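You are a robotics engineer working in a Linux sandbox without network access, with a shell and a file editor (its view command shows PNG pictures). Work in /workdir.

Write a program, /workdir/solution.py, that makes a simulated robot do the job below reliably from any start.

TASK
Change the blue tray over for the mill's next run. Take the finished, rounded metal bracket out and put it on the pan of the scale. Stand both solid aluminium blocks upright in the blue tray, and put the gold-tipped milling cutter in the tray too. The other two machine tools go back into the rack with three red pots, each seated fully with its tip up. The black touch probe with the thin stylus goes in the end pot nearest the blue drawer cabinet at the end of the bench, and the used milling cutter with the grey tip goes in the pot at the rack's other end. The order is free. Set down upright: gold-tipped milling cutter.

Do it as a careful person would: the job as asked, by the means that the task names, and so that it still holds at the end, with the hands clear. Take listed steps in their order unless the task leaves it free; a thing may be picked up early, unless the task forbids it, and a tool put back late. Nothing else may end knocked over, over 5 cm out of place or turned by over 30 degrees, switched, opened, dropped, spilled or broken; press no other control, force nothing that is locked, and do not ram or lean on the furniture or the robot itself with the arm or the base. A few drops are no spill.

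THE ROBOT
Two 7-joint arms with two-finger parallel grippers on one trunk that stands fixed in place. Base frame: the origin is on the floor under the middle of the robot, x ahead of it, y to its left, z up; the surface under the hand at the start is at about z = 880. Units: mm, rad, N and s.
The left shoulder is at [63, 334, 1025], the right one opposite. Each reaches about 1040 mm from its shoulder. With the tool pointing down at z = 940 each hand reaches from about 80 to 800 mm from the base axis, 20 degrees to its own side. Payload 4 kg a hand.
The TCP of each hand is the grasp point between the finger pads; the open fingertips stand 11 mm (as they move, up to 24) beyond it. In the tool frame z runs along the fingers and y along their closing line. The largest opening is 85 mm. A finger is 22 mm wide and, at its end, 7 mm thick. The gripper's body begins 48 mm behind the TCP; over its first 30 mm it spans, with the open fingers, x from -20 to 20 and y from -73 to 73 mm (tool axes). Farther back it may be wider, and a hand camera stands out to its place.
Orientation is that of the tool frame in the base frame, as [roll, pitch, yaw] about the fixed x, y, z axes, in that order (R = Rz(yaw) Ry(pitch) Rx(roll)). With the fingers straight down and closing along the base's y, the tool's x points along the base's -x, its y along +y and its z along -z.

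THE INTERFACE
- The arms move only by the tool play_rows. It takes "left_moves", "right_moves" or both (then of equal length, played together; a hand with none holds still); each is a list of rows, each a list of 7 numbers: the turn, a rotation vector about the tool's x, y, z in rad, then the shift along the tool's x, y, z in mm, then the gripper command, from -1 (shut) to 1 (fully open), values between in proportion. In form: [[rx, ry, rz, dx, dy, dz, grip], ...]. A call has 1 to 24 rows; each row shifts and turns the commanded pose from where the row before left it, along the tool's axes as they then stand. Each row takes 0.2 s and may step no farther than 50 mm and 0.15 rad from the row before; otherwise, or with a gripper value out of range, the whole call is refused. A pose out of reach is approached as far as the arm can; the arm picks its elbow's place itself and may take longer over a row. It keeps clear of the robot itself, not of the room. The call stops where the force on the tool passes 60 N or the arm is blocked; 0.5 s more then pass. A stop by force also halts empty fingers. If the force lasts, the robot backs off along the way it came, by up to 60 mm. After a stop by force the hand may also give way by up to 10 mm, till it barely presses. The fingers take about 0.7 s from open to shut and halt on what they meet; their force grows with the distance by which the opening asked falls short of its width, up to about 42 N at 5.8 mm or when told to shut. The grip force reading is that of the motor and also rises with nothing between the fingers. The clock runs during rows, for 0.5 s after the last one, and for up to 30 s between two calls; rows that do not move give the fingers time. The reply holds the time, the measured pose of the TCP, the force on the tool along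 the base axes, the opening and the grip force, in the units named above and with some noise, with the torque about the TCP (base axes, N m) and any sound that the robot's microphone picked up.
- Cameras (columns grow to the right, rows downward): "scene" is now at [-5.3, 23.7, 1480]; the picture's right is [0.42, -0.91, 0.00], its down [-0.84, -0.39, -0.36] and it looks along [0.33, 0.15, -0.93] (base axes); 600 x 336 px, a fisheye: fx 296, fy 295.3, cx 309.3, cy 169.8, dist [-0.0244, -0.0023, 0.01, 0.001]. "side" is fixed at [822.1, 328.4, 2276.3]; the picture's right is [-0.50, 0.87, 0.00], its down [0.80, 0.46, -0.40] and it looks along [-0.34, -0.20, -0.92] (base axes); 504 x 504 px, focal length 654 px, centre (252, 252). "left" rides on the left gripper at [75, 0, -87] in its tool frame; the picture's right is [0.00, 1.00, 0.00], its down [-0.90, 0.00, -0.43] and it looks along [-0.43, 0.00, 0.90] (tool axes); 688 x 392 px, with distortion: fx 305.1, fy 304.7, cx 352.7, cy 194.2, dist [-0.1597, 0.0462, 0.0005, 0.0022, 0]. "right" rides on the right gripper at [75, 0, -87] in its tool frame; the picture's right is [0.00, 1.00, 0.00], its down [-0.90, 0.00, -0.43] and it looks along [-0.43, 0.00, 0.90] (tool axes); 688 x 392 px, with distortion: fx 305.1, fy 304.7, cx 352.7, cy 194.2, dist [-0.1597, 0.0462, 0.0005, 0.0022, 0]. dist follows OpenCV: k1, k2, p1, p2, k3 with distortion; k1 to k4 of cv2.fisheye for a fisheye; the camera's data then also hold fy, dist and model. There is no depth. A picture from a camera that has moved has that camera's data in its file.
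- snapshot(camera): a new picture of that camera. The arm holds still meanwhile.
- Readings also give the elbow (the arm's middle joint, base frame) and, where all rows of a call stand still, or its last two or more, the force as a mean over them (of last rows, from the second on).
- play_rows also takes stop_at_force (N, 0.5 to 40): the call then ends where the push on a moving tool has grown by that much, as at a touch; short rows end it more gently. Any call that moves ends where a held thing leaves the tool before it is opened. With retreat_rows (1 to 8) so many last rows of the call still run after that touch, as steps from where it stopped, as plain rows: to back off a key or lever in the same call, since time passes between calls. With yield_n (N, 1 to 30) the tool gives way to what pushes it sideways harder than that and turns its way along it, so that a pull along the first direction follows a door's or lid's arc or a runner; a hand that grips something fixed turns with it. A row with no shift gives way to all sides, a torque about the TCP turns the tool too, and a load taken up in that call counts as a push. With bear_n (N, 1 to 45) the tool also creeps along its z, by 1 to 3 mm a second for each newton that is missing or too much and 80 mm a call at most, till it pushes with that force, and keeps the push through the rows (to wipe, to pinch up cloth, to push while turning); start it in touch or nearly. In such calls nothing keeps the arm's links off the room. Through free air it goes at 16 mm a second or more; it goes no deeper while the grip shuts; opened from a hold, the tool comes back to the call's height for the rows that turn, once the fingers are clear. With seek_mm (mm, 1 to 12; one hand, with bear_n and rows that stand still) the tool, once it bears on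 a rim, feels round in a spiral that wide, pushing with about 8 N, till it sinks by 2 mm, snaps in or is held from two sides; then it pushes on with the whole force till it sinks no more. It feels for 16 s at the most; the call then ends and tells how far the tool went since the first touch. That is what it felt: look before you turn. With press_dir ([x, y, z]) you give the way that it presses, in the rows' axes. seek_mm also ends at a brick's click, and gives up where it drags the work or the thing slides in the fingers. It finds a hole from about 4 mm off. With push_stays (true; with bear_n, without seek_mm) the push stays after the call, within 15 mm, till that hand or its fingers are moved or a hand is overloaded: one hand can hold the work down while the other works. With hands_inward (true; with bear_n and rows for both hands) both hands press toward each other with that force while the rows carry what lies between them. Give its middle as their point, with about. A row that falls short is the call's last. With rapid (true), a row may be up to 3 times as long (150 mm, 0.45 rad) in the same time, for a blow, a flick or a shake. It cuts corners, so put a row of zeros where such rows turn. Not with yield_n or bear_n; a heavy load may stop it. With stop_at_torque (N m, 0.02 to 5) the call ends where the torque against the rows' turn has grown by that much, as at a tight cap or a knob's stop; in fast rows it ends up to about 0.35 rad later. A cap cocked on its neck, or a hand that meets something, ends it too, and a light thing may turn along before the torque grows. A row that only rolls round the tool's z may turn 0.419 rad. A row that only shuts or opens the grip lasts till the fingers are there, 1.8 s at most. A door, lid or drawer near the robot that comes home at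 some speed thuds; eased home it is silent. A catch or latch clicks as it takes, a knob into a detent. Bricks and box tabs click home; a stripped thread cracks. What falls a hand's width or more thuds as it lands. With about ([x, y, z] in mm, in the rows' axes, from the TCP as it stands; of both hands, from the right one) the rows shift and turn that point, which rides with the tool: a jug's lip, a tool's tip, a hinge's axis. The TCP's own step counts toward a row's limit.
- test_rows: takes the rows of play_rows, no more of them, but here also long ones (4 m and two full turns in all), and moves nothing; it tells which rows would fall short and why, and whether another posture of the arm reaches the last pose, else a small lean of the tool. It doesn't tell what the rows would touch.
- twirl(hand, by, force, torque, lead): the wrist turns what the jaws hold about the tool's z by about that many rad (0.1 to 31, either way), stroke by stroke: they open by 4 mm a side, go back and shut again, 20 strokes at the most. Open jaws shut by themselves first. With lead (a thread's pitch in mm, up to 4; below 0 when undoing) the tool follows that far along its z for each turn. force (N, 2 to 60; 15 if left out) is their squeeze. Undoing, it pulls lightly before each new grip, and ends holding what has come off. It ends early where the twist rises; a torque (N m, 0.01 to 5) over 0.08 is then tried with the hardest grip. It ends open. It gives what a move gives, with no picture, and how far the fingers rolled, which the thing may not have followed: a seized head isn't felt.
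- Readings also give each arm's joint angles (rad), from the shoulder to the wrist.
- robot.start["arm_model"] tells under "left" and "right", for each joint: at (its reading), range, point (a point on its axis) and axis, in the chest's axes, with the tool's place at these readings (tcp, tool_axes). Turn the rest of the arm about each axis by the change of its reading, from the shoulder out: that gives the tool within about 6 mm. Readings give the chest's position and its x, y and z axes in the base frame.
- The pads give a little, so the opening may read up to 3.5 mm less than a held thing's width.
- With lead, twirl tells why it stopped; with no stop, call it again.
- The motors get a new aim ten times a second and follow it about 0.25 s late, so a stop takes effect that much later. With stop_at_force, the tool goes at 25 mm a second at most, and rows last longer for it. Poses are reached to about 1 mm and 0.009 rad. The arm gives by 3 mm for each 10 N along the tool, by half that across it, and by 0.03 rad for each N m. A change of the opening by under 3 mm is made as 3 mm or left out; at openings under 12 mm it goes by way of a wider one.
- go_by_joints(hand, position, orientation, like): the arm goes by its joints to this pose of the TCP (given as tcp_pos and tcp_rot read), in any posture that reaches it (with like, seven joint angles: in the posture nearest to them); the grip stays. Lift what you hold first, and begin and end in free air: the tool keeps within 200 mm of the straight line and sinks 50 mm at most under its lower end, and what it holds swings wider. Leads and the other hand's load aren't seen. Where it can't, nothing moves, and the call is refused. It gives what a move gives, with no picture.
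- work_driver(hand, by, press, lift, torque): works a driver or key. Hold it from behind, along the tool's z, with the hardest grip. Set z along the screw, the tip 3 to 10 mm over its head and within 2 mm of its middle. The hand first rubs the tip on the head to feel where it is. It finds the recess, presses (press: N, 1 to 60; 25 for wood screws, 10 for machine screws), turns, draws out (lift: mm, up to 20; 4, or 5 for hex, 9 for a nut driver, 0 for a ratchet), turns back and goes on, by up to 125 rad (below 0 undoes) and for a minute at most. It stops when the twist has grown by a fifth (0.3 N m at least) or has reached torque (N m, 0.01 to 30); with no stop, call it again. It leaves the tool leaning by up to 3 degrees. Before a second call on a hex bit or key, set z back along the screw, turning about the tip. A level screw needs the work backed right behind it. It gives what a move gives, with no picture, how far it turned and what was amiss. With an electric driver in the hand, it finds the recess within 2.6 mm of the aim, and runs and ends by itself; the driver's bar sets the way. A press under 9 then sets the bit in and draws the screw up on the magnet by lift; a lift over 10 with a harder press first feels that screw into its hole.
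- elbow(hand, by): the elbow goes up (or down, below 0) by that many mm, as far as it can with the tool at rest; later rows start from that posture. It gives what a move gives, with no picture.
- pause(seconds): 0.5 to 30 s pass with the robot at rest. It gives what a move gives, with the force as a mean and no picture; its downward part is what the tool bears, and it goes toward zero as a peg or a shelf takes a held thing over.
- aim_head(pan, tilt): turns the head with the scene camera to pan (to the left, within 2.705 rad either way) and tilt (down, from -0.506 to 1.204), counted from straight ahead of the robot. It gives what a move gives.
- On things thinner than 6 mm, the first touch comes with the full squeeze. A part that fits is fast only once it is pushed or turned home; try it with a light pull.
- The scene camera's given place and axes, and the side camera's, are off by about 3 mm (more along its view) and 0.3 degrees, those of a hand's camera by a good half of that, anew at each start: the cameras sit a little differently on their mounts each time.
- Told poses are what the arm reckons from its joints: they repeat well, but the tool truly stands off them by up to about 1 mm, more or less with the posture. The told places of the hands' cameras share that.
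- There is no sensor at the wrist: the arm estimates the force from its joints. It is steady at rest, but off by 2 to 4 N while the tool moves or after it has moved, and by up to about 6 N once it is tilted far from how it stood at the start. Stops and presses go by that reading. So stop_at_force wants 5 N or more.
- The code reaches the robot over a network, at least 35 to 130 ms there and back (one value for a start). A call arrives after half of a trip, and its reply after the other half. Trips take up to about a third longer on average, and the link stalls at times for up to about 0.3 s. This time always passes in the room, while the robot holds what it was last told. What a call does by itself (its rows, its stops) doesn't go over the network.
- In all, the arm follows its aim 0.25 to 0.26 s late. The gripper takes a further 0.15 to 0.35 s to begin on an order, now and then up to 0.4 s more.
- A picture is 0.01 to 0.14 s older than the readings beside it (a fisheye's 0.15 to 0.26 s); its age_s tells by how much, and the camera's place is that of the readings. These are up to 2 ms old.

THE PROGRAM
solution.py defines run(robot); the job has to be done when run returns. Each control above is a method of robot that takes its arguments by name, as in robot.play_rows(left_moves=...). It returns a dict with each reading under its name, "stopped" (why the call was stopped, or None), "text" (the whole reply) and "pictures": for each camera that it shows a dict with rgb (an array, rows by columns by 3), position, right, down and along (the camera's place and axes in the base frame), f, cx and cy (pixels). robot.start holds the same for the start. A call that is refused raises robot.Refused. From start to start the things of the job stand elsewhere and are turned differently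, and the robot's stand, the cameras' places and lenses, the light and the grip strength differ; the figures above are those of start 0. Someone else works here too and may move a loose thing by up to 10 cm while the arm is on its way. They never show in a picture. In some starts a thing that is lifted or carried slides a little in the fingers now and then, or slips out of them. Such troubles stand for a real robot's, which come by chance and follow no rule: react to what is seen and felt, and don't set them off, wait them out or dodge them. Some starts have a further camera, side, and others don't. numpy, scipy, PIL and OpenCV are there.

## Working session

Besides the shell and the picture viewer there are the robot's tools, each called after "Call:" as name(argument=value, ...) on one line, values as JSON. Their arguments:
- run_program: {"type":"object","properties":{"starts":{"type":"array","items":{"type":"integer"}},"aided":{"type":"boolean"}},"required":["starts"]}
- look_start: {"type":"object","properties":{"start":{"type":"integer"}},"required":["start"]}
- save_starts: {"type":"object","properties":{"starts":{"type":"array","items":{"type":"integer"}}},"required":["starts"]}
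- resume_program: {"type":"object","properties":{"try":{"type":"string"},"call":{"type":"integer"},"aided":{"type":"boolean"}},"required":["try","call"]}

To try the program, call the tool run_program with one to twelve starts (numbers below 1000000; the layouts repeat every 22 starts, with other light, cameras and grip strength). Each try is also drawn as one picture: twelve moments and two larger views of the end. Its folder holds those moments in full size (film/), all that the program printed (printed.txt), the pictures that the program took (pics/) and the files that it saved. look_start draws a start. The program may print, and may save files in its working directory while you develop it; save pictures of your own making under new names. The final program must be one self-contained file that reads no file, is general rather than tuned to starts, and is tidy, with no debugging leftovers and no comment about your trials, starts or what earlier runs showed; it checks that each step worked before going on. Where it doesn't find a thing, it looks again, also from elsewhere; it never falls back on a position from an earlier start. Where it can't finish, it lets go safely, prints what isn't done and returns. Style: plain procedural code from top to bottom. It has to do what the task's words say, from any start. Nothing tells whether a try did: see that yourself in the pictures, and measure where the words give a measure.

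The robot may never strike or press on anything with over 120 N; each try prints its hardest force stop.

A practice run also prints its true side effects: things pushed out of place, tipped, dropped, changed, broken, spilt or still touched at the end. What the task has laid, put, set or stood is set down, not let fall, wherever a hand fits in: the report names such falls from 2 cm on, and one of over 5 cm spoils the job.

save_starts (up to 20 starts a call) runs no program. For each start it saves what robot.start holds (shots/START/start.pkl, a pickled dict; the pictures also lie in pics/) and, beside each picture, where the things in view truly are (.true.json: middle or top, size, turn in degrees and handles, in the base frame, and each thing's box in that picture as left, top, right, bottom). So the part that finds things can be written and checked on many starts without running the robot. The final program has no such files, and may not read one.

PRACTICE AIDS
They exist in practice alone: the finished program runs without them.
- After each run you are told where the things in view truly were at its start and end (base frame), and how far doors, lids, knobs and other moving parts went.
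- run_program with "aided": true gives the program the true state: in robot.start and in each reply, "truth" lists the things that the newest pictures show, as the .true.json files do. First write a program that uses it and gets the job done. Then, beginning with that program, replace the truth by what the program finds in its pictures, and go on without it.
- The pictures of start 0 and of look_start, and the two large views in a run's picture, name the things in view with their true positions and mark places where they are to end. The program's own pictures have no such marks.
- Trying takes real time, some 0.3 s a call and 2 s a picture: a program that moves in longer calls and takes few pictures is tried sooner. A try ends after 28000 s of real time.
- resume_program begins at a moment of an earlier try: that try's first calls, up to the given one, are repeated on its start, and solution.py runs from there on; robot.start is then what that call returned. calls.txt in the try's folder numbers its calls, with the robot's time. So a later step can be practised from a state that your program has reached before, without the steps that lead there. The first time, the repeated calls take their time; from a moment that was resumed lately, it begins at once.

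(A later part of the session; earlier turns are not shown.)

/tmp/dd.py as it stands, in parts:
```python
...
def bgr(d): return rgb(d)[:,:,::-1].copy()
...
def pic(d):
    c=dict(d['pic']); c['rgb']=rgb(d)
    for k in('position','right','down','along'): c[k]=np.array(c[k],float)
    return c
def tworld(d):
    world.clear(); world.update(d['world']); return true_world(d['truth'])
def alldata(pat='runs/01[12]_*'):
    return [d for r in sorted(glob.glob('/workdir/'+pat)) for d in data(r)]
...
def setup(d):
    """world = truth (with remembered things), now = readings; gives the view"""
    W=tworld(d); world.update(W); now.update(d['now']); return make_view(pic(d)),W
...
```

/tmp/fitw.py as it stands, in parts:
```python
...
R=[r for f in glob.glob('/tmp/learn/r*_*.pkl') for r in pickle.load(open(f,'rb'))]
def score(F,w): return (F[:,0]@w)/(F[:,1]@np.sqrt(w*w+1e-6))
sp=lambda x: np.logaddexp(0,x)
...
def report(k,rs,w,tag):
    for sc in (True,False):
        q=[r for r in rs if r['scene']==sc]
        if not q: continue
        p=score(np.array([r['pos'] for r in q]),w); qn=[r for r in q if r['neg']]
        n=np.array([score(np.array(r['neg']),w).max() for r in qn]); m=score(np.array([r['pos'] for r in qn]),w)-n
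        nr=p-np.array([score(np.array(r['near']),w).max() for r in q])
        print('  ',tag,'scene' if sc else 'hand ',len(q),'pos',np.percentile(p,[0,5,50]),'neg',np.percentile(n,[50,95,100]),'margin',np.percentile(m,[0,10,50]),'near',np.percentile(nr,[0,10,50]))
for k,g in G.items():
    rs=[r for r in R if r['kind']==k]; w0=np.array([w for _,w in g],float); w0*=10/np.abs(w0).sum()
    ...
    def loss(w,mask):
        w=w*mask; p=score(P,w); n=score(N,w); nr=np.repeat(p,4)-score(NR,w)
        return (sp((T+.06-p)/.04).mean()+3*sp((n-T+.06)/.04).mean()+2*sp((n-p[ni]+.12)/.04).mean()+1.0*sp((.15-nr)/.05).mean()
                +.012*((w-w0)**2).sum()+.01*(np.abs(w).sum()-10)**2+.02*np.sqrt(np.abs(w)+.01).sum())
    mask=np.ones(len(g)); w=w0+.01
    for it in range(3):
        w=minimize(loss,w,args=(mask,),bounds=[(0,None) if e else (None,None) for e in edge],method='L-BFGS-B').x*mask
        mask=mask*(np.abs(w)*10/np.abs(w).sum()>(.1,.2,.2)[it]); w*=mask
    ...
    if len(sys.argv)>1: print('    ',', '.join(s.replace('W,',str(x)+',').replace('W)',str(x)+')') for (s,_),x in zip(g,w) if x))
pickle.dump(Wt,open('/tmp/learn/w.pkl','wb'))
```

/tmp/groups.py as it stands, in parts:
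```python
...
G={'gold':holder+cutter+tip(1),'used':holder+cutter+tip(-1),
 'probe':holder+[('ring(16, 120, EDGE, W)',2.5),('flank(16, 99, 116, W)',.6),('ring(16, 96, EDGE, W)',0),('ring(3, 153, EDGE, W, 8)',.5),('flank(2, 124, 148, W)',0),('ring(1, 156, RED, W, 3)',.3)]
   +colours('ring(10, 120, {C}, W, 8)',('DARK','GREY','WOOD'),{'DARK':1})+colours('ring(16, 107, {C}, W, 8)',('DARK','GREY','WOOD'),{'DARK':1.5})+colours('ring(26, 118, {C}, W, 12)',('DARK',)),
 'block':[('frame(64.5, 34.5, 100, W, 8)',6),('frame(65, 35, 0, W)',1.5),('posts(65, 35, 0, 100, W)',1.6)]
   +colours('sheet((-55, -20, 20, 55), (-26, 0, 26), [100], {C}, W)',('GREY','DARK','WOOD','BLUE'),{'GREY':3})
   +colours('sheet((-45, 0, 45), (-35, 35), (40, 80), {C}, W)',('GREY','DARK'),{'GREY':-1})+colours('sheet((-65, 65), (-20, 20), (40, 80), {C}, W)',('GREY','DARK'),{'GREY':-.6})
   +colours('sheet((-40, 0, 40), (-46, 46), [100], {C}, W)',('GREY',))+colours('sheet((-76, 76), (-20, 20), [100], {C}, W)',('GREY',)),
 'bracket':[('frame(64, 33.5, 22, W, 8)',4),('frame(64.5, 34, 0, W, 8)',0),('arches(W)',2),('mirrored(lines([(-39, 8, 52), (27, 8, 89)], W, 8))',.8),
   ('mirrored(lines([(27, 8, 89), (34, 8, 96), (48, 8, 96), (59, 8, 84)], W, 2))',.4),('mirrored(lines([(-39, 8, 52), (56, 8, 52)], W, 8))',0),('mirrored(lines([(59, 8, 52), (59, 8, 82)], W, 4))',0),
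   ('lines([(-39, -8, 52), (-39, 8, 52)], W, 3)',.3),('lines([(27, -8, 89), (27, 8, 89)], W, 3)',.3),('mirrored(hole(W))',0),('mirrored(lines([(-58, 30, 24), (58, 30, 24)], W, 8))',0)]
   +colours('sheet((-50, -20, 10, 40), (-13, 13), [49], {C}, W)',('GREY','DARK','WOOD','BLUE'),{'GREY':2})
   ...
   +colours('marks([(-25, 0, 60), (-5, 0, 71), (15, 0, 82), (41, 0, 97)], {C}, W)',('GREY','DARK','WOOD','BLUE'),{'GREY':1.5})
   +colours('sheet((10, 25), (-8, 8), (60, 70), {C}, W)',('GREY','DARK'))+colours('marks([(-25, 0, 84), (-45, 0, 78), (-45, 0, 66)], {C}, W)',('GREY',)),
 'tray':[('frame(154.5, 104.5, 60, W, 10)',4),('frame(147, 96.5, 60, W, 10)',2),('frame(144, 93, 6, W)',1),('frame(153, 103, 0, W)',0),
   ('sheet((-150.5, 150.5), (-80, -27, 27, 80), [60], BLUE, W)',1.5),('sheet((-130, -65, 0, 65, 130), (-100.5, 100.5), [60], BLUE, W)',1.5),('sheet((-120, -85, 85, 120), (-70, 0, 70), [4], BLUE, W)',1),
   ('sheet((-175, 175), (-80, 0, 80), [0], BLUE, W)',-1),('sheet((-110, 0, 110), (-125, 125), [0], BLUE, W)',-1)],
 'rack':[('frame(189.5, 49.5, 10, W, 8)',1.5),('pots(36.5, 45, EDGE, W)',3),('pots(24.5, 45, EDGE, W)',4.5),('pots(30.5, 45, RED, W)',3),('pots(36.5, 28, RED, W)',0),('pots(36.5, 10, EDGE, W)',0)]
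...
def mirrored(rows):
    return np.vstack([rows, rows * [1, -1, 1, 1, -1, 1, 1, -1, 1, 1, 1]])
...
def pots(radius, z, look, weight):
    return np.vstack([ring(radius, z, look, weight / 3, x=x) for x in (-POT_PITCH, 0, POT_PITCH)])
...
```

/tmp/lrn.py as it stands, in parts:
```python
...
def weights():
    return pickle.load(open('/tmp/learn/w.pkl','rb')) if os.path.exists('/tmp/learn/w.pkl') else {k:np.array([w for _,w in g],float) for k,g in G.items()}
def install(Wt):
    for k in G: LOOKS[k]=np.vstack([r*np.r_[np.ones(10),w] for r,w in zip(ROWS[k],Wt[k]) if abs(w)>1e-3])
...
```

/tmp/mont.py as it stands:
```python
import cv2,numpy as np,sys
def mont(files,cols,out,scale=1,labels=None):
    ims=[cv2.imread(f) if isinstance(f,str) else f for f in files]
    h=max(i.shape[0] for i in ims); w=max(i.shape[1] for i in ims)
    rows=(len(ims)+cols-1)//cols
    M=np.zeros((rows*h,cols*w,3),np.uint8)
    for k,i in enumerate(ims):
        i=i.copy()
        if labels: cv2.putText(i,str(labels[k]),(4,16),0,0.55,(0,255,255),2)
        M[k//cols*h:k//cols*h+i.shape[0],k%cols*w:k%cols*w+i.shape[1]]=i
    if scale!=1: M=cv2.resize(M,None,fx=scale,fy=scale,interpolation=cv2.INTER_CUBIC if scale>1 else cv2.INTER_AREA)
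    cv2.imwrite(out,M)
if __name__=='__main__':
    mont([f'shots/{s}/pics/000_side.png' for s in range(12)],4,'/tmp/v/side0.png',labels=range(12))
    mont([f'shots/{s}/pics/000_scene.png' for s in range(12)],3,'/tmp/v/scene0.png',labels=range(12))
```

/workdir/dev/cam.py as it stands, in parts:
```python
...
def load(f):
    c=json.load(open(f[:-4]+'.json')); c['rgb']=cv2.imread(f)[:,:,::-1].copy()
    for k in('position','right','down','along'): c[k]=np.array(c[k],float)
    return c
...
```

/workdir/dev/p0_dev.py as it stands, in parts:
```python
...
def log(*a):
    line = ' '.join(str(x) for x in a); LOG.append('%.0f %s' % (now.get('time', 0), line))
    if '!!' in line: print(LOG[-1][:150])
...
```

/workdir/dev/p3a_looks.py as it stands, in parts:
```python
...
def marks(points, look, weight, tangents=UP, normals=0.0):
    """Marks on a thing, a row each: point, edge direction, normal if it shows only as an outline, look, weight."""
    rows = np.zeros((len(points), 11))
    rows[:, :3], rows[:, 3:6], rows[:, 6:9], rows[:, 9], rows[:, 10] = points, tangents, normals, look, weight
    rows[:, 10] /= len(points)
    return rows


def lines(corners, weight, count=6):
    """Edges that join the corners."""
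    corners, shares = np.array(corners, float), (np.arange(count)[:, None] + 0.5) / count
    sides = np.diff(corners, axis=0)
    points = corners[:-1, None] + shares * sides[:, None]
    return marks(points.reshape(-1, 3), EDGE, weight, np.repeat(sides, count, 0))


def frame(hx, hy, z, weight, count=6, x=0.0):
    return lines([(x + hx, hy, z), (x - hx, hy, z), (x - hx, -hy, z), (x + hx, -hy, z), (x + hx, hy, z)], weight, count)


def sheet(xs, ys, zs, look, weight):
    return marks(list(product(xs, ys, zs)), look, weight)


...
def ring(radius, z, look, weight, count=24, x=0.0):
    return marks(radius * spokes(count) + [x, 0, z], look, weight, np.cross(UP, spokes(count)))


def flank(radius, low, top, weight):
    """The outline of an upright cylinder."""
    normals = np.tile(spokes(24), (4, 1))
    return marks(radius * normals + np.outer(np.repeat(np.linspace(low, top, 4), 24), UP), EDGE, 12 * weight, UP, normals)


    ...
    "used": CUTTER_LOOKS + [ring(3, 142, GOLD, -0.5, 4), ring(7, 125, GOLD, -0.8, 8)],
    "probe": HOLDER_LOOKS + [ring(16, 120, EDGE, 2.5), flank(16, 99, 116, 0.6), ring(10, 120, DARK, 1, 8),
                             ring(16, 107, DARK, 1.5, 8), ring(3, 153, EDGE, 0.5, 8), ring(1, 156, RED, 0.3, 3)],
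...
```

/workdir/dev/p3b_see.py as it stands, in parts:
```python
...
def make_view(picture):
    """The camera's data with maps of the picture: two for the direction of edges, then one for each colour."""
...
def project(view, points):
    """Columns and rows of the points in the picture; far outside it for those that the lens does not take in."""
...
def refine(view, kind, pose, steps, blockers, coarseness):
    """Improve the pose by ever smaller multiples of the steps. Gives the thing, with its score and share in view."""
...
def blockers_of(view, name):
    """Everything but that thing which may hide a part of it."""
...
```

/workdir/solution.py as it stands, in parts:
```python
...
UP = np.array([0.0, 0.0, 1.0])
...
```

View /tmp/v/a.png

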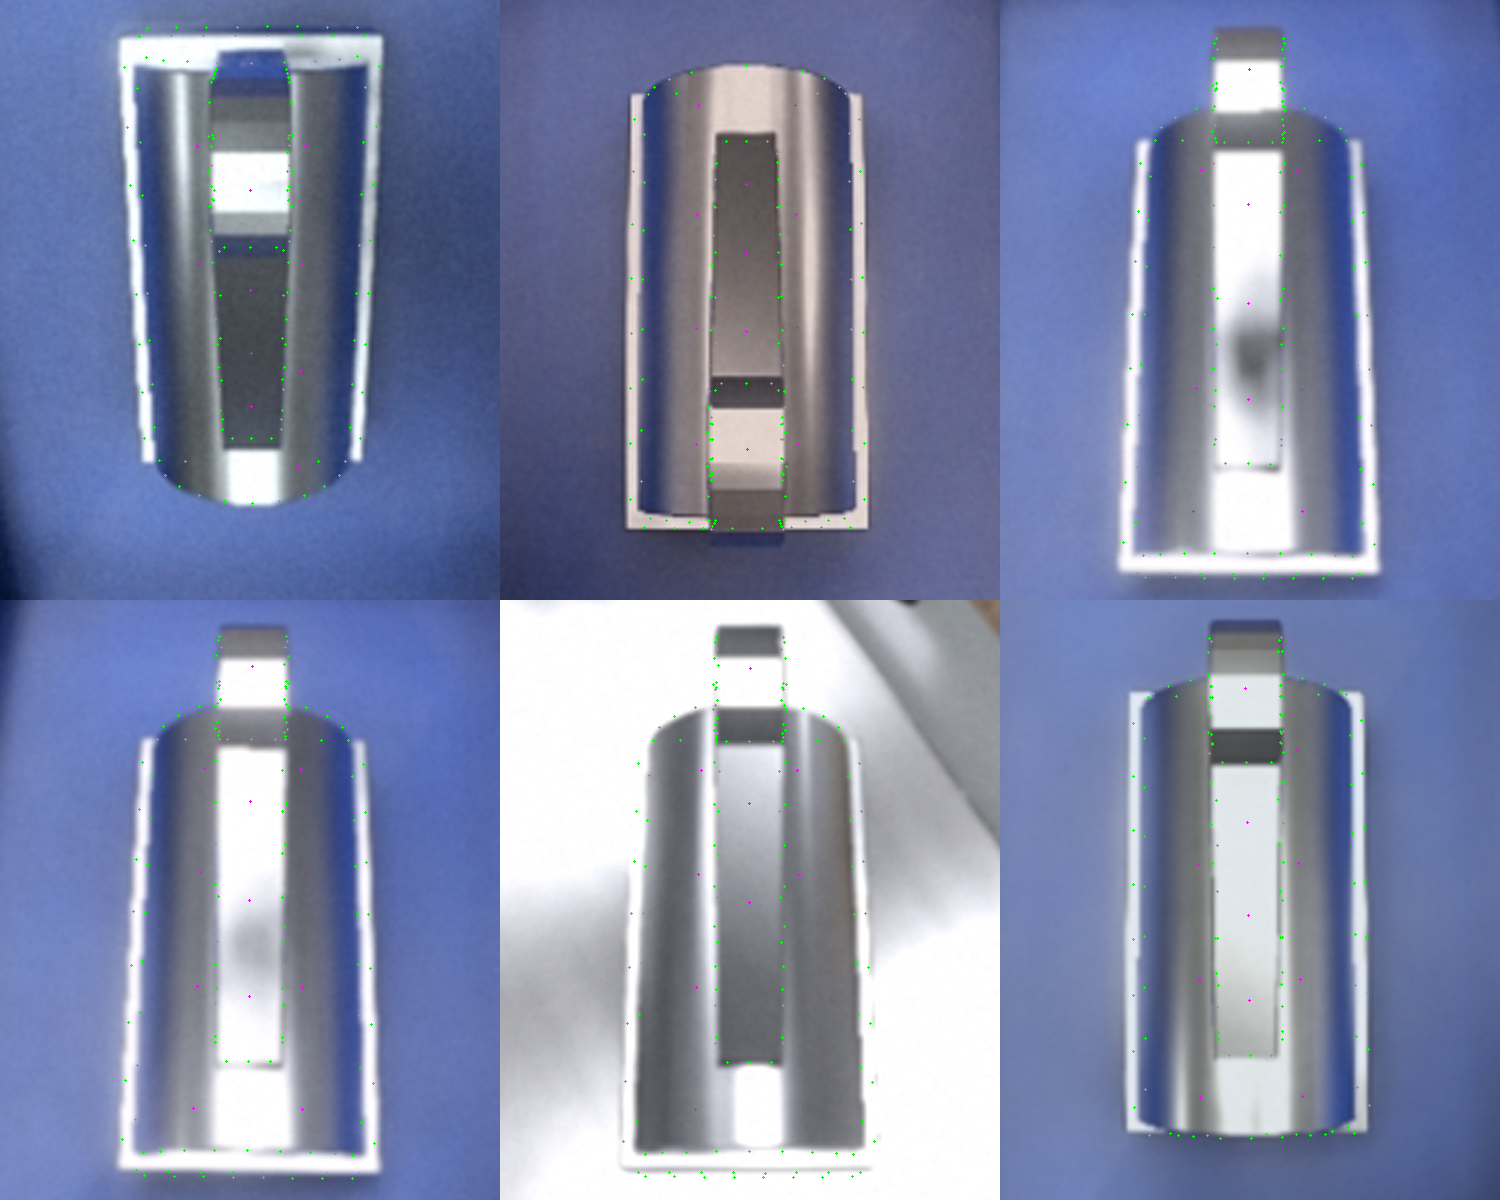

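```bash
cd /workdir; python3 - <<'E'
s=open('/tmp/fitw.py').read()
s=s.replace("bounds=[(0,None) if e else (None,None) for e in edge]","bounds=[(.55*a*(a>.5),None) if e else (None,None) for e,a in zip(edge,w0)]").replace("+.012*((w-w0)","+.025*((w-w0)")
s=s.replace("def score(F,w)","""for r in R:
    if r['kind']=='bracket' and not r['scene']: r['neg']=r['neg'][:0]
def score(F,w)""").replace("qn=[r for r in q if r['neg']]","qn=[r for r in q if r['neg']] or [dict(q[0],neg=q[0]['near'])]")
open('/tmp/fitw.py','w').write(s)
s=open('/tmp/groups.py').read()
s=s.replace("(-39, 8, 52), (27, 8, 89)","(-40.5, 8, 52), (27, 8, 89)").replace("(-39, -8, 52), (-39, 8, 52)","(-40.5, -8, 52), (-40.5, 8, 52)").replace("frame(64, 33.5, 22","frame(63.5, 33.5, 22")
open('/tmp/groups.py','w').write(s)
E
python3 /tmp/fitw.py > /dev/null
export OMP_NUM_THREADS=1 OPENBLAS_NUM_THREADS=1; time (timeout 570 python3 /tmp/lrn.py 1 0 > /tmp/o0 2>&1 & timeout 570 python3 /tmp/lrn.py 1 1 > /tmp/o1 2>&1; wait); cat /tmp/o0 /tmp/o1; python3 /tmp/fitw.py v | grep -v old
```

```text
   new scene 236 pos [0.43 0.49 0.57] neg [0.33 0.4  0.44] margin [0.15 0.18 0.24] near [0.19 0.25 0.3 ]
   new hand  102 pos [0.37 0.42 0.59] neg [0.37 0.5  0.52] margin [0.02 0.06 0.24] near [0.03 0.17 0.26]
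     ring(20, 95, EDGE, 2.1, 32), ring(31.5, 53, EDGE, 1.3, 32), ring(31.5, 32, EDGE, 0.3), flank(21, 66, 90, 0.3), ring(26.5, 57, GREY, 0.9, 12), ring(6.5, 142, EDGE, 0.5, 16), flank(7, 102, 136, 1.0), ring(14, 95, GREY, 0.7, 12), ring(14, 95, DARK, -0.2, 12), ring(3, 142, GREY, -0.8, 4), ring(3, 142, DARK, -0.4, 4), ring(7, 108, GOLD, 0.6, 8), ring(7, 108, DARK, -0.7, 8)
used
   new scene 224 pos [0.47 0.48 0.54] neg [0.39 0.53 0.54] margin [-0.02  0.04  0.14] near [0.13 0.18 0.28]
   new hand  94 pos [0.42 0.49 0.56] neg [0.26 0.52 0.53] margin [0.03 0.15 0.29] near [0.04 0.13 0.23]
     ring(20, 95, EDGE, 1.0, 32), ring(31.5, 53, EDGE, 2.3, 32), ring(31.5, 32, EDGE, 0.3), flank(21, 66, 90, 0.3), ring(26.5, 57, GREY, 0.7, 12), ring(21, 80, GREY, -0.6, 12), ring(6.5, 142, EDGE, 0.5, 16), flank(7, 102, 136, 1.5), ring(14, 95, GREY, 0.8, 12), ring(14, 95, DARK, -0.5, 12), ring(3, 142, GOLD, -1.0, 4), ring(7, 108, DARK, 0.3, 8)
probe
   new scene 236 pos [0.48 0.51 0.57] neg [0.32 0.36 0.36] margin [0.16 0.2  0.24] near [0.14 0.21 0.35]
   new hand  96 pos [0.48 0.53 0.59] neg [0.24 0.37 0.41] margin [0.19 0.22 0.34] near [0.1  0.23 0.28]
     ring(20, 95, EDGE, 1.0, 32), ring(31.5, 53, EDGE, 1.8, 32), ring(31.5, 32, EDGE, 0.3), flank(21, 66, 90, 0.3), ring(26.5, 57, GREY, 1.1, 12), ring(16, 120, EDGE, 1.4), flank(16, 99, 116, 1.5), ring(16, 96, EDGE, 0.5), ring(10, 120, GREY, 0.3, 8), ring(10, 120, WOOD, -0.3, 8), ring(16, 107, DARK, 1.1, 8), ring(26, 118, DARK, -0.3, 12)
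block
   new scene 472 pos [0.52 0.57 0.63] neg [0.34 0.41 0.44] margin [0.12 0.2  0.3 ] near [0.14 0.28 0.38]
   new hand  214 pos [0.4  0.47 0.59] neg [0.31 0.41 0.46] margin [0.07 0.18 0.28] near [0.11 0.16 0.28]
     frame(64.5, 34.5, 100, 4.6, 8), frame(65, 35, 0, 1.5), posts(65, 35, 0, 100, 1.3), sheet((-55, -20, 20, 55), (-26, 0, 26), [100], GREY, 1.3), sheet((-45, 0, 45), (-35, 35), (40, 80), DARK, 0.5), sheet((-40, 0, 40), (-46, 46), [100], GREY, -0.4), sheet((-76, 76), (-20, 20), [100], GREY, -0.5)
bracket
   new scene 236 pos [0.28 0.33 0.47] neg [0.32 0.42 0.49] margin [-0.11  0.05  0.17] near [-0.07  0.03  0.15]
   new hand  108 pos [0.36 0.42 0.54] neg [0.29 0.29 0.29] margin [0.22 0.22 0.22] near [-0.1   0.07  0.23]
     frame(63.5, 33.5, 22, 1.9, 8), arches(1.0), mirrored(lines([(-40.5, 8, 52), (27, 8, 89)], 0.4, 8)), lines([(27, -8, 89), (27, 8, 89)], 0.8, 3), mirrored(hole(2.9)), sheet((-50, -20, 10, 40), (-13, 13), [49], GREY, 1.9), sheet((-50, -20, 10, 40), (-13, 13), [49], DARK, -0.6), marks([(-25, 0, 60), (-5, 0, 71), (15, 0, 82), (41, 0, 97)], GREY, 0.2), marks([(-25, 0, 60), (-5, 0, 71), (15, 0, 82), (41, 0, 97)], DARK, -0.3)
tray
   new scene 232 pos [0.39 0.47 0.57] neg [0.3  0.37 0.41] margin [0.15 0.18 0.25] near [-0.09  0.09  0.17]
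   new hand  70 pos [0.21 0.33 0.53] neg [0.36 0.45 0.48] margin [-0.03  0.02  0.13] near [0.02 0.05 0.2 ]
     frame(154.5, 104.5, 60, 1.8, 10), frame(147, 96.5, 60, 1.8, 10), frame(144, 93, 6, 1.6), sheet((-150.5, 150.5), (-80, -27, 27, 80), [60], BLUE, 0.6), sheet((-130, -65, 0, 65, 130), (-100.5, 100.5), [60], BLUE, 1.7), sheet((-120, -85, 85, 120), (-70, 0, 70), [4], BLUE, -0.8), sheet((-110, 0, 110), (-125, 125), [0], BLUE, -1.8)
rack
   new scene 236 pos [0.29 0.49 0.64] neg [0.23 0.35 0.39] margin [0.21 0.36 0.47] near [0.12 0.24 0.32]
   new hand  64 pos [0.5  0.52 0.65] neg [0.29 0.39 0.43] margin [0.19 0.28 0.36] near [0.12 0.18 0.3 ]
     frame(189.5, 49.5, 10, 2.7, 8), pots(36.5, 45, EDGE, 1.3), pots(24.5, 45, EDGE, 2.2), pots(30.5, 45, RED, 2.7), pots(36.5, 28, RED, 0.8), sheet((-172, -60, 60, 172), (-30, 30), [10], WOOD, -0.3)
scale
   new scene 266 pos [0.45 0.47 0.55] neg [0.25 0.39 0.43] margin [0.04 0.19 0.29] near [-0.04  0.09  0.15]
     frame(113, 154, 104.5, 6.2, 10), frame(18, 88, 419, 0.9, x=-140), lines([(-160, 88, 412), (-160, 88, 318), (-160, -88, 318), (-160, -88, 412)], 0.7), sheet((-95, 0, 95), (-135, -45, 45, 135), [105], GREY, 1.5), sheet([-160], (-65, 0, 65), (335, 395), GREY, 0.6), sheet((-80, 0, 80), [-200], [0], GREY, -0.2)
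real	6m27.771s
user	11m25.070s
sys	0m2.031s
```

```bash
cd /workdir; cat > /tmp/hw.py <<'E'
import sys,glob,pickle,numpy as np; sys.path.insert(0,'/tmp')
from groups import G
src=open('/tmp/fitw.py').read().split('for k,g in G.items():')[0]; exec(src)
H={'ring(20, 95, EDGE':1.5,'ring(31.5, 53, EDGE':2,'ring(31.5, 32':.3,'flank(21':.3,'ring(26.5, 57, GREY':.9}
C={**H,'ring(6.5':.6,'flank(7':1.3,'ring(14, 95, GREY':.7,'ring(14, 95, DARK':-.4}
S={'gold':{**C,'ring(3, 142, GREY':-.8,'ring(3, 142, GOLD':.4,'ring(7, 108, GOLD':.6,'ring(7, 108, DARK':-.5},
'used':{**C,'ring(3, 142, GREY':.4,'ring(3, 142, GOLD':-.9,'ring(7, 108, GOLD':-.3,'ring(7, 108, DARK':.5},
'probe':{**H,'ring(16, 120':1.5,'flank(16':1.5,'ring(16, 96':.5,'ring(16, 107, DARK':1.2,'ring(10, 120, DARK':.3,'ring(26, 118':-.3,'ring(3, 153':.3},
'block':{'frame(64.5':4.8,'frame(65':1.3,'posts':1.2,'sheet((-55, -20, 20, 55), (-26, 0, 26), [100], GREY':1.6,'sheet((-40, 0, 40), (-46':-.5,'sheet((-76':-.6},
'bracket':{'frame(63.5':2.6,'arches':1.2,'mirrored(lines([(-40.5, 8, 52), (27':.7,'mirrored(lines([(27':.2,'lines([(27':.5,'lines([(-40.5':.2,'mirrored(hole':1.2,'sheet((-50, -20, 10, 40), (-13, 13), [49], GREY':1.8,'sheet((-50, -20, 10, 40), (-24, 24), [40], GREY':.4,'marks([(-25, 0, 60), (-5, 0, 71), (15, 0, 82), (41, 0, 97)], GREY':.6,'marks([(-25, 0, 84)':-.2},
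'tray':{'frame(154.5':2.4,'frame(147':1.8,'frame(144':1.2,'sheet((-150.5':1,'sheet((-130':1.5,'sheet((-175':-.6,'sheet((-110':-1.5},
'rack':{'frame':2.4,'pots(36.5, 45':1.5,'pots(24.5':2.3,'pots(30.5':2.7,'pots(36.5, 28':.8},
'scale':{'frame(113':6,'frame(18':1,'lines':.8,'sheet((-95, 0, 95), (-135, -45, 45, 135), [105], GREY':1.5,'sheet([-160], (-65, 0, 65), (335, 395), GREY':.6,'sheet((-80, 0, 80), [-200], [0], GREY':-.3}}
Wt={}
for k,g in G.items():
    w=np.zeros(len(g))
    for key,x in S[k].items():
        i=[j for j,(s,_) in enumerate(g) if s.startswith(key)]; assert len(i)==1,(k,key,i); w[i[0]]=x
    Wt[k]=w; rs=[r for r in R if r['kind']==k]
    if k=='bracket':
        report(k,[r for r in rs if r['z']<950],w,'tray'); report(k,[r for r in rs if r['z']>950],w,'pan ')
    else: report(k,rs,w,k)
    low=sorted(rs,key=lambda r:score(r['pos'][None],w)[0])[:3]; print('      ',[(r['id'][0][9:],r['id'][1],r['id'][2][:5],round(float(r['pos'][2]@abs(w)/(r['pos'][3]@abs(w))),2)) for r in low])
pickle.dump(Wt,open('/tmp/learn/w.pkl','wb'))
for a in('gold','used'):
    for sc in(True,False):
        F=np.array([r['pos'] for r in R if r['kind']==a and r['scene']==sc]); print(a,sc,'gold-used',np.percentile(score(F,Wt['gold'])-score(F,Wt['used']),[0,5,50,95,100]))
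E
python3 /tmp/hw.py
```

```text
   gold scene 236 pos [0.36 0.42 0.5 ] neg [0.25 0.36 0.39] margin [0.11 0.14 0.22] near [0.18 0.24 0.31]
   gold hand  102 pos [0.29 0.37 0.55] neg [0.3  0.51 0.52] margin [-0.06  0.01  0.27] near [0.06 0.15 0.26]
       [('116', 321.1, 'close', 1.0), ('120', 343.9, 'close', 1.0), ('120', 343.9, 'close', 1.0)]
   used scene 224 pos [0.4  0.42 0.56] neg [0.41 0.52 0.53] margin [-0.02  0.01  0.09] near [0.13 0.2  0.31]
   used hand  94 pos [0.47 0.54 0.62] neg [0.28 0.55 0.56] margin [0.08 0.15 0.32] near [0.08 0.17 0.24]
       [('131', 32.2, 'surve', 1.0), ('131', 32.2, 'surve', 1.0), ('131', 129.5, 'surve', 1.0)]
   probe scene 236 pos [0.44 0.46 0.52] neg [0.28 0.32 0.38] margin [0.15 0.19 0.24] near [0.14 0.22 0.34]
   probe hand  96 pos [0.37 0.43 0.52] neg [0.19 0.31 0.35] margin [0.14 0.23 0.32] near [0.15 0.25 0.31]
       [('14', 413.4, 'close', 1.0), ('14', 413.4, 'close', 1.0), ('1', 327.2, 'close', 1.0)]
   block scene 472 pos [0.59 0.64 0.7 ] neg [0.37 0.44 0.45] margin [0.15 0.23 0.33] near [0.14 0.28 0.39]
   block hand  214 pos [0.42 0.49 0.6 ] neg [0.33 0.42 0.45] margin [0.06 0.17 0.27] near [0.1  0.15 0.26]
       [('117', 158.1, 'close', 0.7), ('120', 100.9, 'close', 0.72), ('120', 100.9, 'close', 0.72)]
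   tray scene 42 pos [0.35 0.39 0.42] neg [0.21 0.25 0.26] margin [0.16 0.18 0.21] near [0.02 0.1  0.16]
   tray hand  78 pos [0.29 0.38 0.46] neg [0.3 0.3 0.3] margin [0.15 0.15 0.15] near [0.03 0.09 0.18]
   pan  scene 194 pos [0.3  0.32 0.43] neg [0.39 0.42 0.46] margin [-0.1  -0.04  0.05] near [-0.03  0.04  0.11]
   pan  hand  30 pos [0.46 0.49 0.54] neg [0.3 0.3 0.3] margin [0.23 0.23 0.23] near [0.05 0.15 0.22]
       [('1', 48.2, 'close', 1.0), ('113', 136.7, 'surve', 1.0), ('113', 310.8, 'surve', 1.0)]
   tray scene 232 pos [0.46 0.51 0.64] neg [0.3  0.4  0.49] margin [0.17 0.23 0.3 ] near [-0.07  0.11  0.2 ]
   tray hand  70 pos [0.31 0.41 0.56] neg [0.44 0.56 0.56] margin [-0.04 -0.01  0.13] near [0.04 0.08 0.24]
       [('4', 382.1, 'close', 0.37), ('4', 382.1, 'close', 0.37), ('14', 254.8, 'close', 0.38)]
   rack scene 236 pos [0.27 0.46 0.63] neg [0.22 0.34 0.38] margin [0.21 0.36 0.47] near [0.14 0.24 0.32]
   rack hand  64 pos [0.49 0.51 0.64] neg [0.28 0.38 0.43] margin [0.19 0.27 0.36] near [0.12 0.19 0.31]
       [('1', 421.1, 'surve', 0.62), ('1', 421.1, 'surve', 0.56), ('123', 327.1, 'surve', 0.48)]
   scale scene 266 pos [0.44 0.46 0.55] neg [0.25 0.39 0.42] margin [0.02 0.19 0.28] near [-0.05  0.08  0.15]
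       [('119', 1.2, 'first', 0.7), ('110', 75.7, 'surve', 0.93), ('110', 125.9, 'surve', 0.96)]
gold True gold-used [-0.09 -0.06  0.09  0.21  0.24]
gold False gold-used [-0.27 -0.22  0.21  0.29  0.3 ]
used True gold-used [-0.35 -0.34 -0.29 -0.11 -0.09]
used False gold-used [-0.39 -0.36 -0.31 -0.28 -0.26]
```

```bash
cd /workdir; cat > /tmp/a5.py <<'E'
import sys; sys.path.insert(0,'/tmp')
from lrn import *
Wt=weights(); install(Wt)
R=[r for f in glob.glob('/tmp/learn/r0_*.pkl') for r in pickle.load(open(f,'rb'))]
sc=lambda F,w:(F[0]@w)/(F[1]@abs(w))
A={(d['run'],d['now']['time'],d['tag']):d for d in alldata()}
ims=[]
def add(r):
    d=A[r['id'][:3]]; view,W=setup(d); n=r['id'][3]
    c,rr=project(view,W[n]['pose'][None,:3]+[0,0,110]); c,rr=int(c[0]),int(rr[0]); q=24 if r['scene'] else 72
    im=cv2.copyMakeBorder(bgr(d),q,q,q,q,0)[rr:rr+2*q,c:c+2*q]; ims.append(cv2.resize(im,(192,192),interpolation=cv2.INTER_CUBIC))
for scene in(True,False):
    g=sorted([r for r in R if r['kind']=='gold' and r['scene']==scene],key=lambda r:sc(r['pos'],Wt['gold'])-sc(r['pos'],Wt['used']))
    for r in g[:(24 if scene else 14):(3 if scene else 2)][:7]: add(r)
g=sorted([r for r in R if r['kind']=='used' and r['scene']],key=lambda r:-sc(r['pos'],Wt['gold'])+sc(r['pos'],Wt['used']))
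for r in g[:14:2]: add(r)
mont(ims,7,'/tmp/v/a.png')
E
python3 /tmp/a5.py
```

```text
(no output)
```

View /tmp/v/a.png

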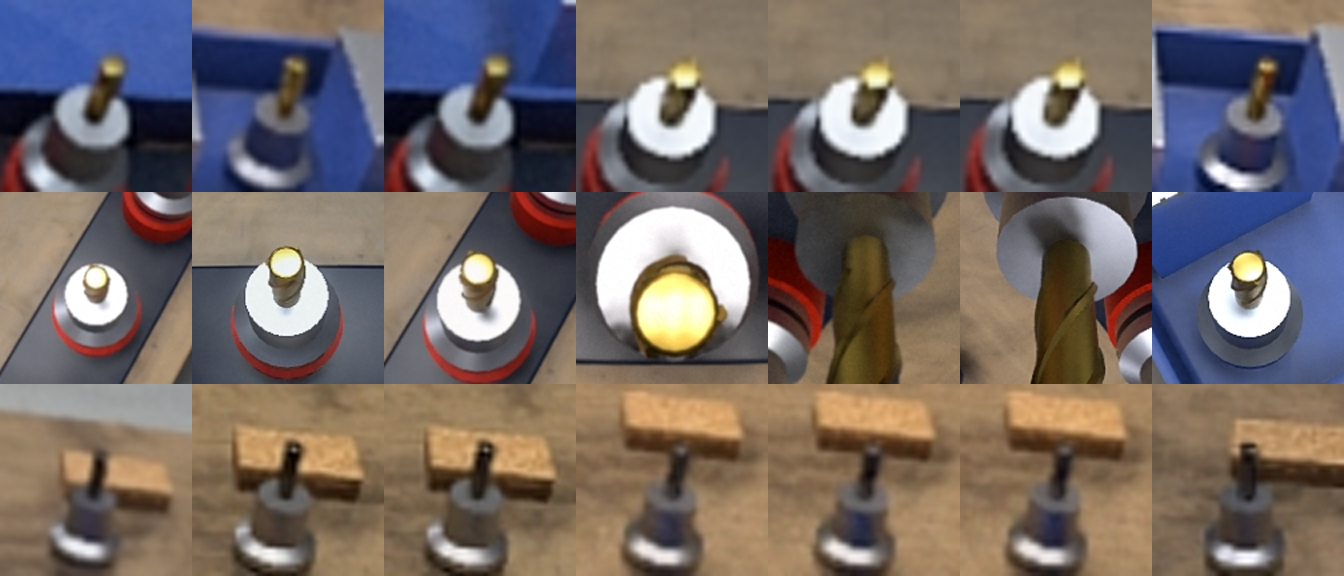

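```bash
cd /workdir; cat > /tmp/c2.py <<'E'
import sys; sys.path.insert(0,'/tmp')
from lrn import *
Wt=weights(); install(Wt); R={}
for d in alldata():
    if d['tag'] not in('survey','close gold','close used','load gold','load used'): continue
    view,W=setup(d); scene=d['cam']=='scene'
    for n in (('gold','used') if scene else [d['tag'].split()[1]]):
        if n not in W or W[n]['pose'][4]>.05: continue
        f=refine(view,n,W[n]['pose'],(4 if scene else 2.5)*np.eye(6)[:2],blockers_of(view,n),4)
        if f['share']<.8: continue
        P=f['pose'][:3]+np.outer([106,115,124,133,141],UP); c,r=project(view,P)
        sm=cv2.GaussianBlur(view['rgb'].astype(np.float32),(0,0),.7)
        v=cv2.remap(sm,c[None].astype(np.float32),r[None].astype(np.float32),cv2.INTER_LINEAR)[0]; L=np.log(v+8)
        R.setdefault((n,scene),[]).append(np.c_[L[:,1]-L[:,2],L[:,0]-L[:,1],v.max(1)])
for k,v in R.items():
    v=np.array(v); print(k,len(v))
    for j,nm in enumerate(('g-b','r-g','val')): print('  ',nm,' '.join(str(np.percentile(v[:,i,j],[1,10,50,90,99]).round(2 if j<2 else 0)) for i in (0,2,4)))
E
python3 /tmp/c2.py
```

```text
('gold', True) 118
   g-b [0.33 0.43 0.54 0.7  0.89] [0.42 0.49 0.76 1.   1.07] [0.27 0.3  0.51 0.59 0.62]
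   r-g [0.12 0.15 0.22 0.27 0.32] [0.14 0.18 0.33 0.5  0.58] [0.02 0.02 0.11 0.17 0.19]
   val [ 53.  58.  74. 106. 128.] [ 38.  50.  79.  91. 139.] [113. 146. 206. 253. 253.]
('used', True) 112
   g-b [-0.11 -0.04  0.01  0.07  0.19] [-0.05  0.01  0.1   0.26  0.39] [-0.02  0.02  0.06  0.17  0.38]
   r-g [-0.03  0.03  0.07  0.13  0.18] [0.05 0.07 0.15 0.22 0.35] [-0.01  0.03  0.06  0.18  0.26]
   val [ 26.  31.  46.  70. 100.] [22. 29. 44. 57. 86.] [ 60.  66. 114. 219. 253.]
('used', False) 75
   g-b [-0.07 -0.02  0.03  0.08  0.1 ] [-0.1  -0.01  0.03  0.09  0.16] [-0.03 -0.    0.03  0.08  0.09]
   r-g [-0.02 -0.    0.05  0.11  0.17] [-0.03 -0.01  0.02  0.12  0.24] [-0.03 -0.02  0.02  0.08  0.13]
   val [ 39.  49.  78. 175. 217.] [ 30.  39.  90. 223. 247.] [ 42.  57. 151. 254. 255.]
('gold', False) 77
   g-b [0.2  0.29 0.58 0.77 0.87] [0.06 0.2  0.59 0.86 0.95] [0.   0.16 0.67 0.77 0.8 ]
   r-g [0.03 0.1  0.16 0.25 0.33] [-0.    0.    0.13  0.27  0.41] [-0.01  0.    0.14  0.22  0.25]
   val [ 50.  73. 118. 250. 255.] [ 51.  72. 213. 255. 255.] [ 14.  34. 236. 255. 255.]
```

```bash
cd /workdir; cat > /tmp/a6.py <<'E'
import sys; sys.path.insert(0,'/tmp')
from dd import *
A=alldata(); ims=[]
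for tag in('right','left'):
  out=[]
  for d in [d for d in A if d['tag']==tag]:
    v=pic(d); sm=cv2.GaussianBlur(v['rgb'].astype(np.float32),(0,0),.7); r,g,b=np.moveaxis(np.log(sm+8),2,0)
    m=(b-r>.45)&(g-r>.2)&(sm[...,2]>55)
    if tag=='right': 
        im=bgr(d); ims.append(im[40:260,270:470].copy())
        print(d['run'][9:],'tcp',d['now']['left_tcp_pos'],d['now']['right_tcp_pos'],'cab',np.median(sm[40:260,340:470][m[40:260,340:470]],0) if m[40:260,340:470].any() else None,m[40:260,340:470].sum())
    else: print('   col',np.median(sm[20:150,195:215].reshape(-1,3),0),'mat',np.median(sm[110:135,100:140].reshape(-1,3),0),end='')
mont(ims,8,'/tmp/v/a.png')
d=[d for d in A if d['tag']=='right'][0]; v=make_view(pic(d))
g=np.mgrid[-500:1500:10,-2500:-500:10].reshape(2,-1).T
for px,z in(((378,235),0),((413,80),900),((413,80),1000),((395,112),900),((395,112),1000)):
    c,r=project(v,np.c_[g,np.full(len(g),z)]); print(px,z,g[np.argmin(np.hypot(c-px[0],r-px[1]))])
print(tworld(d)['tray']['xy'])
E
python3 /tmp/a6.py
```

```text
1 tcp [339.6, 161.7, 1168.3] [355.1, -124.0, 1168.3] cab [24.04 41.53 69.51] 1353
14 tcp [363.5, 99.7, 1168.0] [326.9, -185.7, 1221.7] cab None 0
4 tcp [350.1, 137.0, 1167.8] [308.4, -576.6, 1168.2] cab [35.72 52.54 84.46] 85
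110 tcp [356.0, 121.2, 1167.9] [408.7, -210.5, 1168.2] cab [19.91 35.44 60.02] 1428
112 tcp [364.6, 93.5, 1167.9] [291.7, -592.1, 1168.0] cab None 0
113 tcp [389.4, 244.5, 1167.9] [371.3, -62.5, 1167.9] cab [21.97 38.13 64.51] 1778
115 tcp [341.3, 158.4, 1196.6] [374.0, -335.1, 1197.0] cab [25.19 43.79 71.77] 1900
116 tcp [349.3, 139.4, 1168.2] [344.8, -150.8, 1167.9] cab [ 39.6   64.01 101.15] 897
117 tcp [352.7, 294.8, 1168.1] [455.8, -61.8, 1169.0] cab [22.37 38.89 67.32] 2013
118 tcp [364.3, 93.1, 1167.8] [345.6, -149.3, 1217.0] cab [21.98 39.32 64.48] 1011
119 tcp [358.2, 114.3, 1167.9] [394.2, -237.6, 1168.0] cab [26.82 45.1  77.46] 1547
120 tcp [412.2, 202.9, 1167.6] [350.9, -135.7, 1168.8] cab [28.01 42.71 70.  ] 373
123 tcp [358.4, 114.7, 1215.3] [366.5, -277.7, 1199.0] cab [28.86 48.83 79.83] 1331
126 tcp [347.2, 301.4, 1167.5] [364.2, -93.0, 1189.6] cab [23.49 42.8  72.67] 2047
131 tcp [457.6, 45.4, 1167.9] [316.5, -202.4, 1240.8] cab [31.44 40.44 55.67] 4
   col [ 7.4  12.43 23.21] mat [43.2  47.75 65.88]   col [52.18 51.65 55.41] mat [56.56 62.78 88.01]   col [52.03 50.54 52.95] mat [51.84 57.96 80.36]   col [ 4.81  8.65 17.67] mat [41.02 47.08 64.09]   col [13.75 17.87 28.63] mat [61.94 65.6  84.38]   col [ 6.07 10.19 19.66] mat [43.71 48.21 65.57]   col [ 7.06 12.05 22.03] mat [45.29 50.87 68.27]   col [17.11 24.46 39.68] mat [ 76.75  82.14 107.11]   col [89.33 87.7  89.06] mat [44.47 49.81 69.79]   col [ 6.51 11.22 21.27] mat [37.99 41.78 55.77]   col [ 7.95 13.81 26.95] mat [47.3  52.32 73.47]   col [44.38 47.34 50.  ] mat [41.53 50.31 71.97]   col [ 9.75 15.68 28.11] mat [55.13 61.16 83.43]   col [92.34 95.16 97.1 ] mat [44.27 51.36 71.89]   col [ 3.84  6.32 13.6 ] mat [33.89 37.8  51.08](378, 235) 0 [  190 -1550]
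(413, 80) 900 [  240 -2370]
(413, 80) 1000 [  200 -2000]
(395, 112) 900 [  230 -1620]
(395, 112) 1000 [  190 -1370]
[470. -83.]
```

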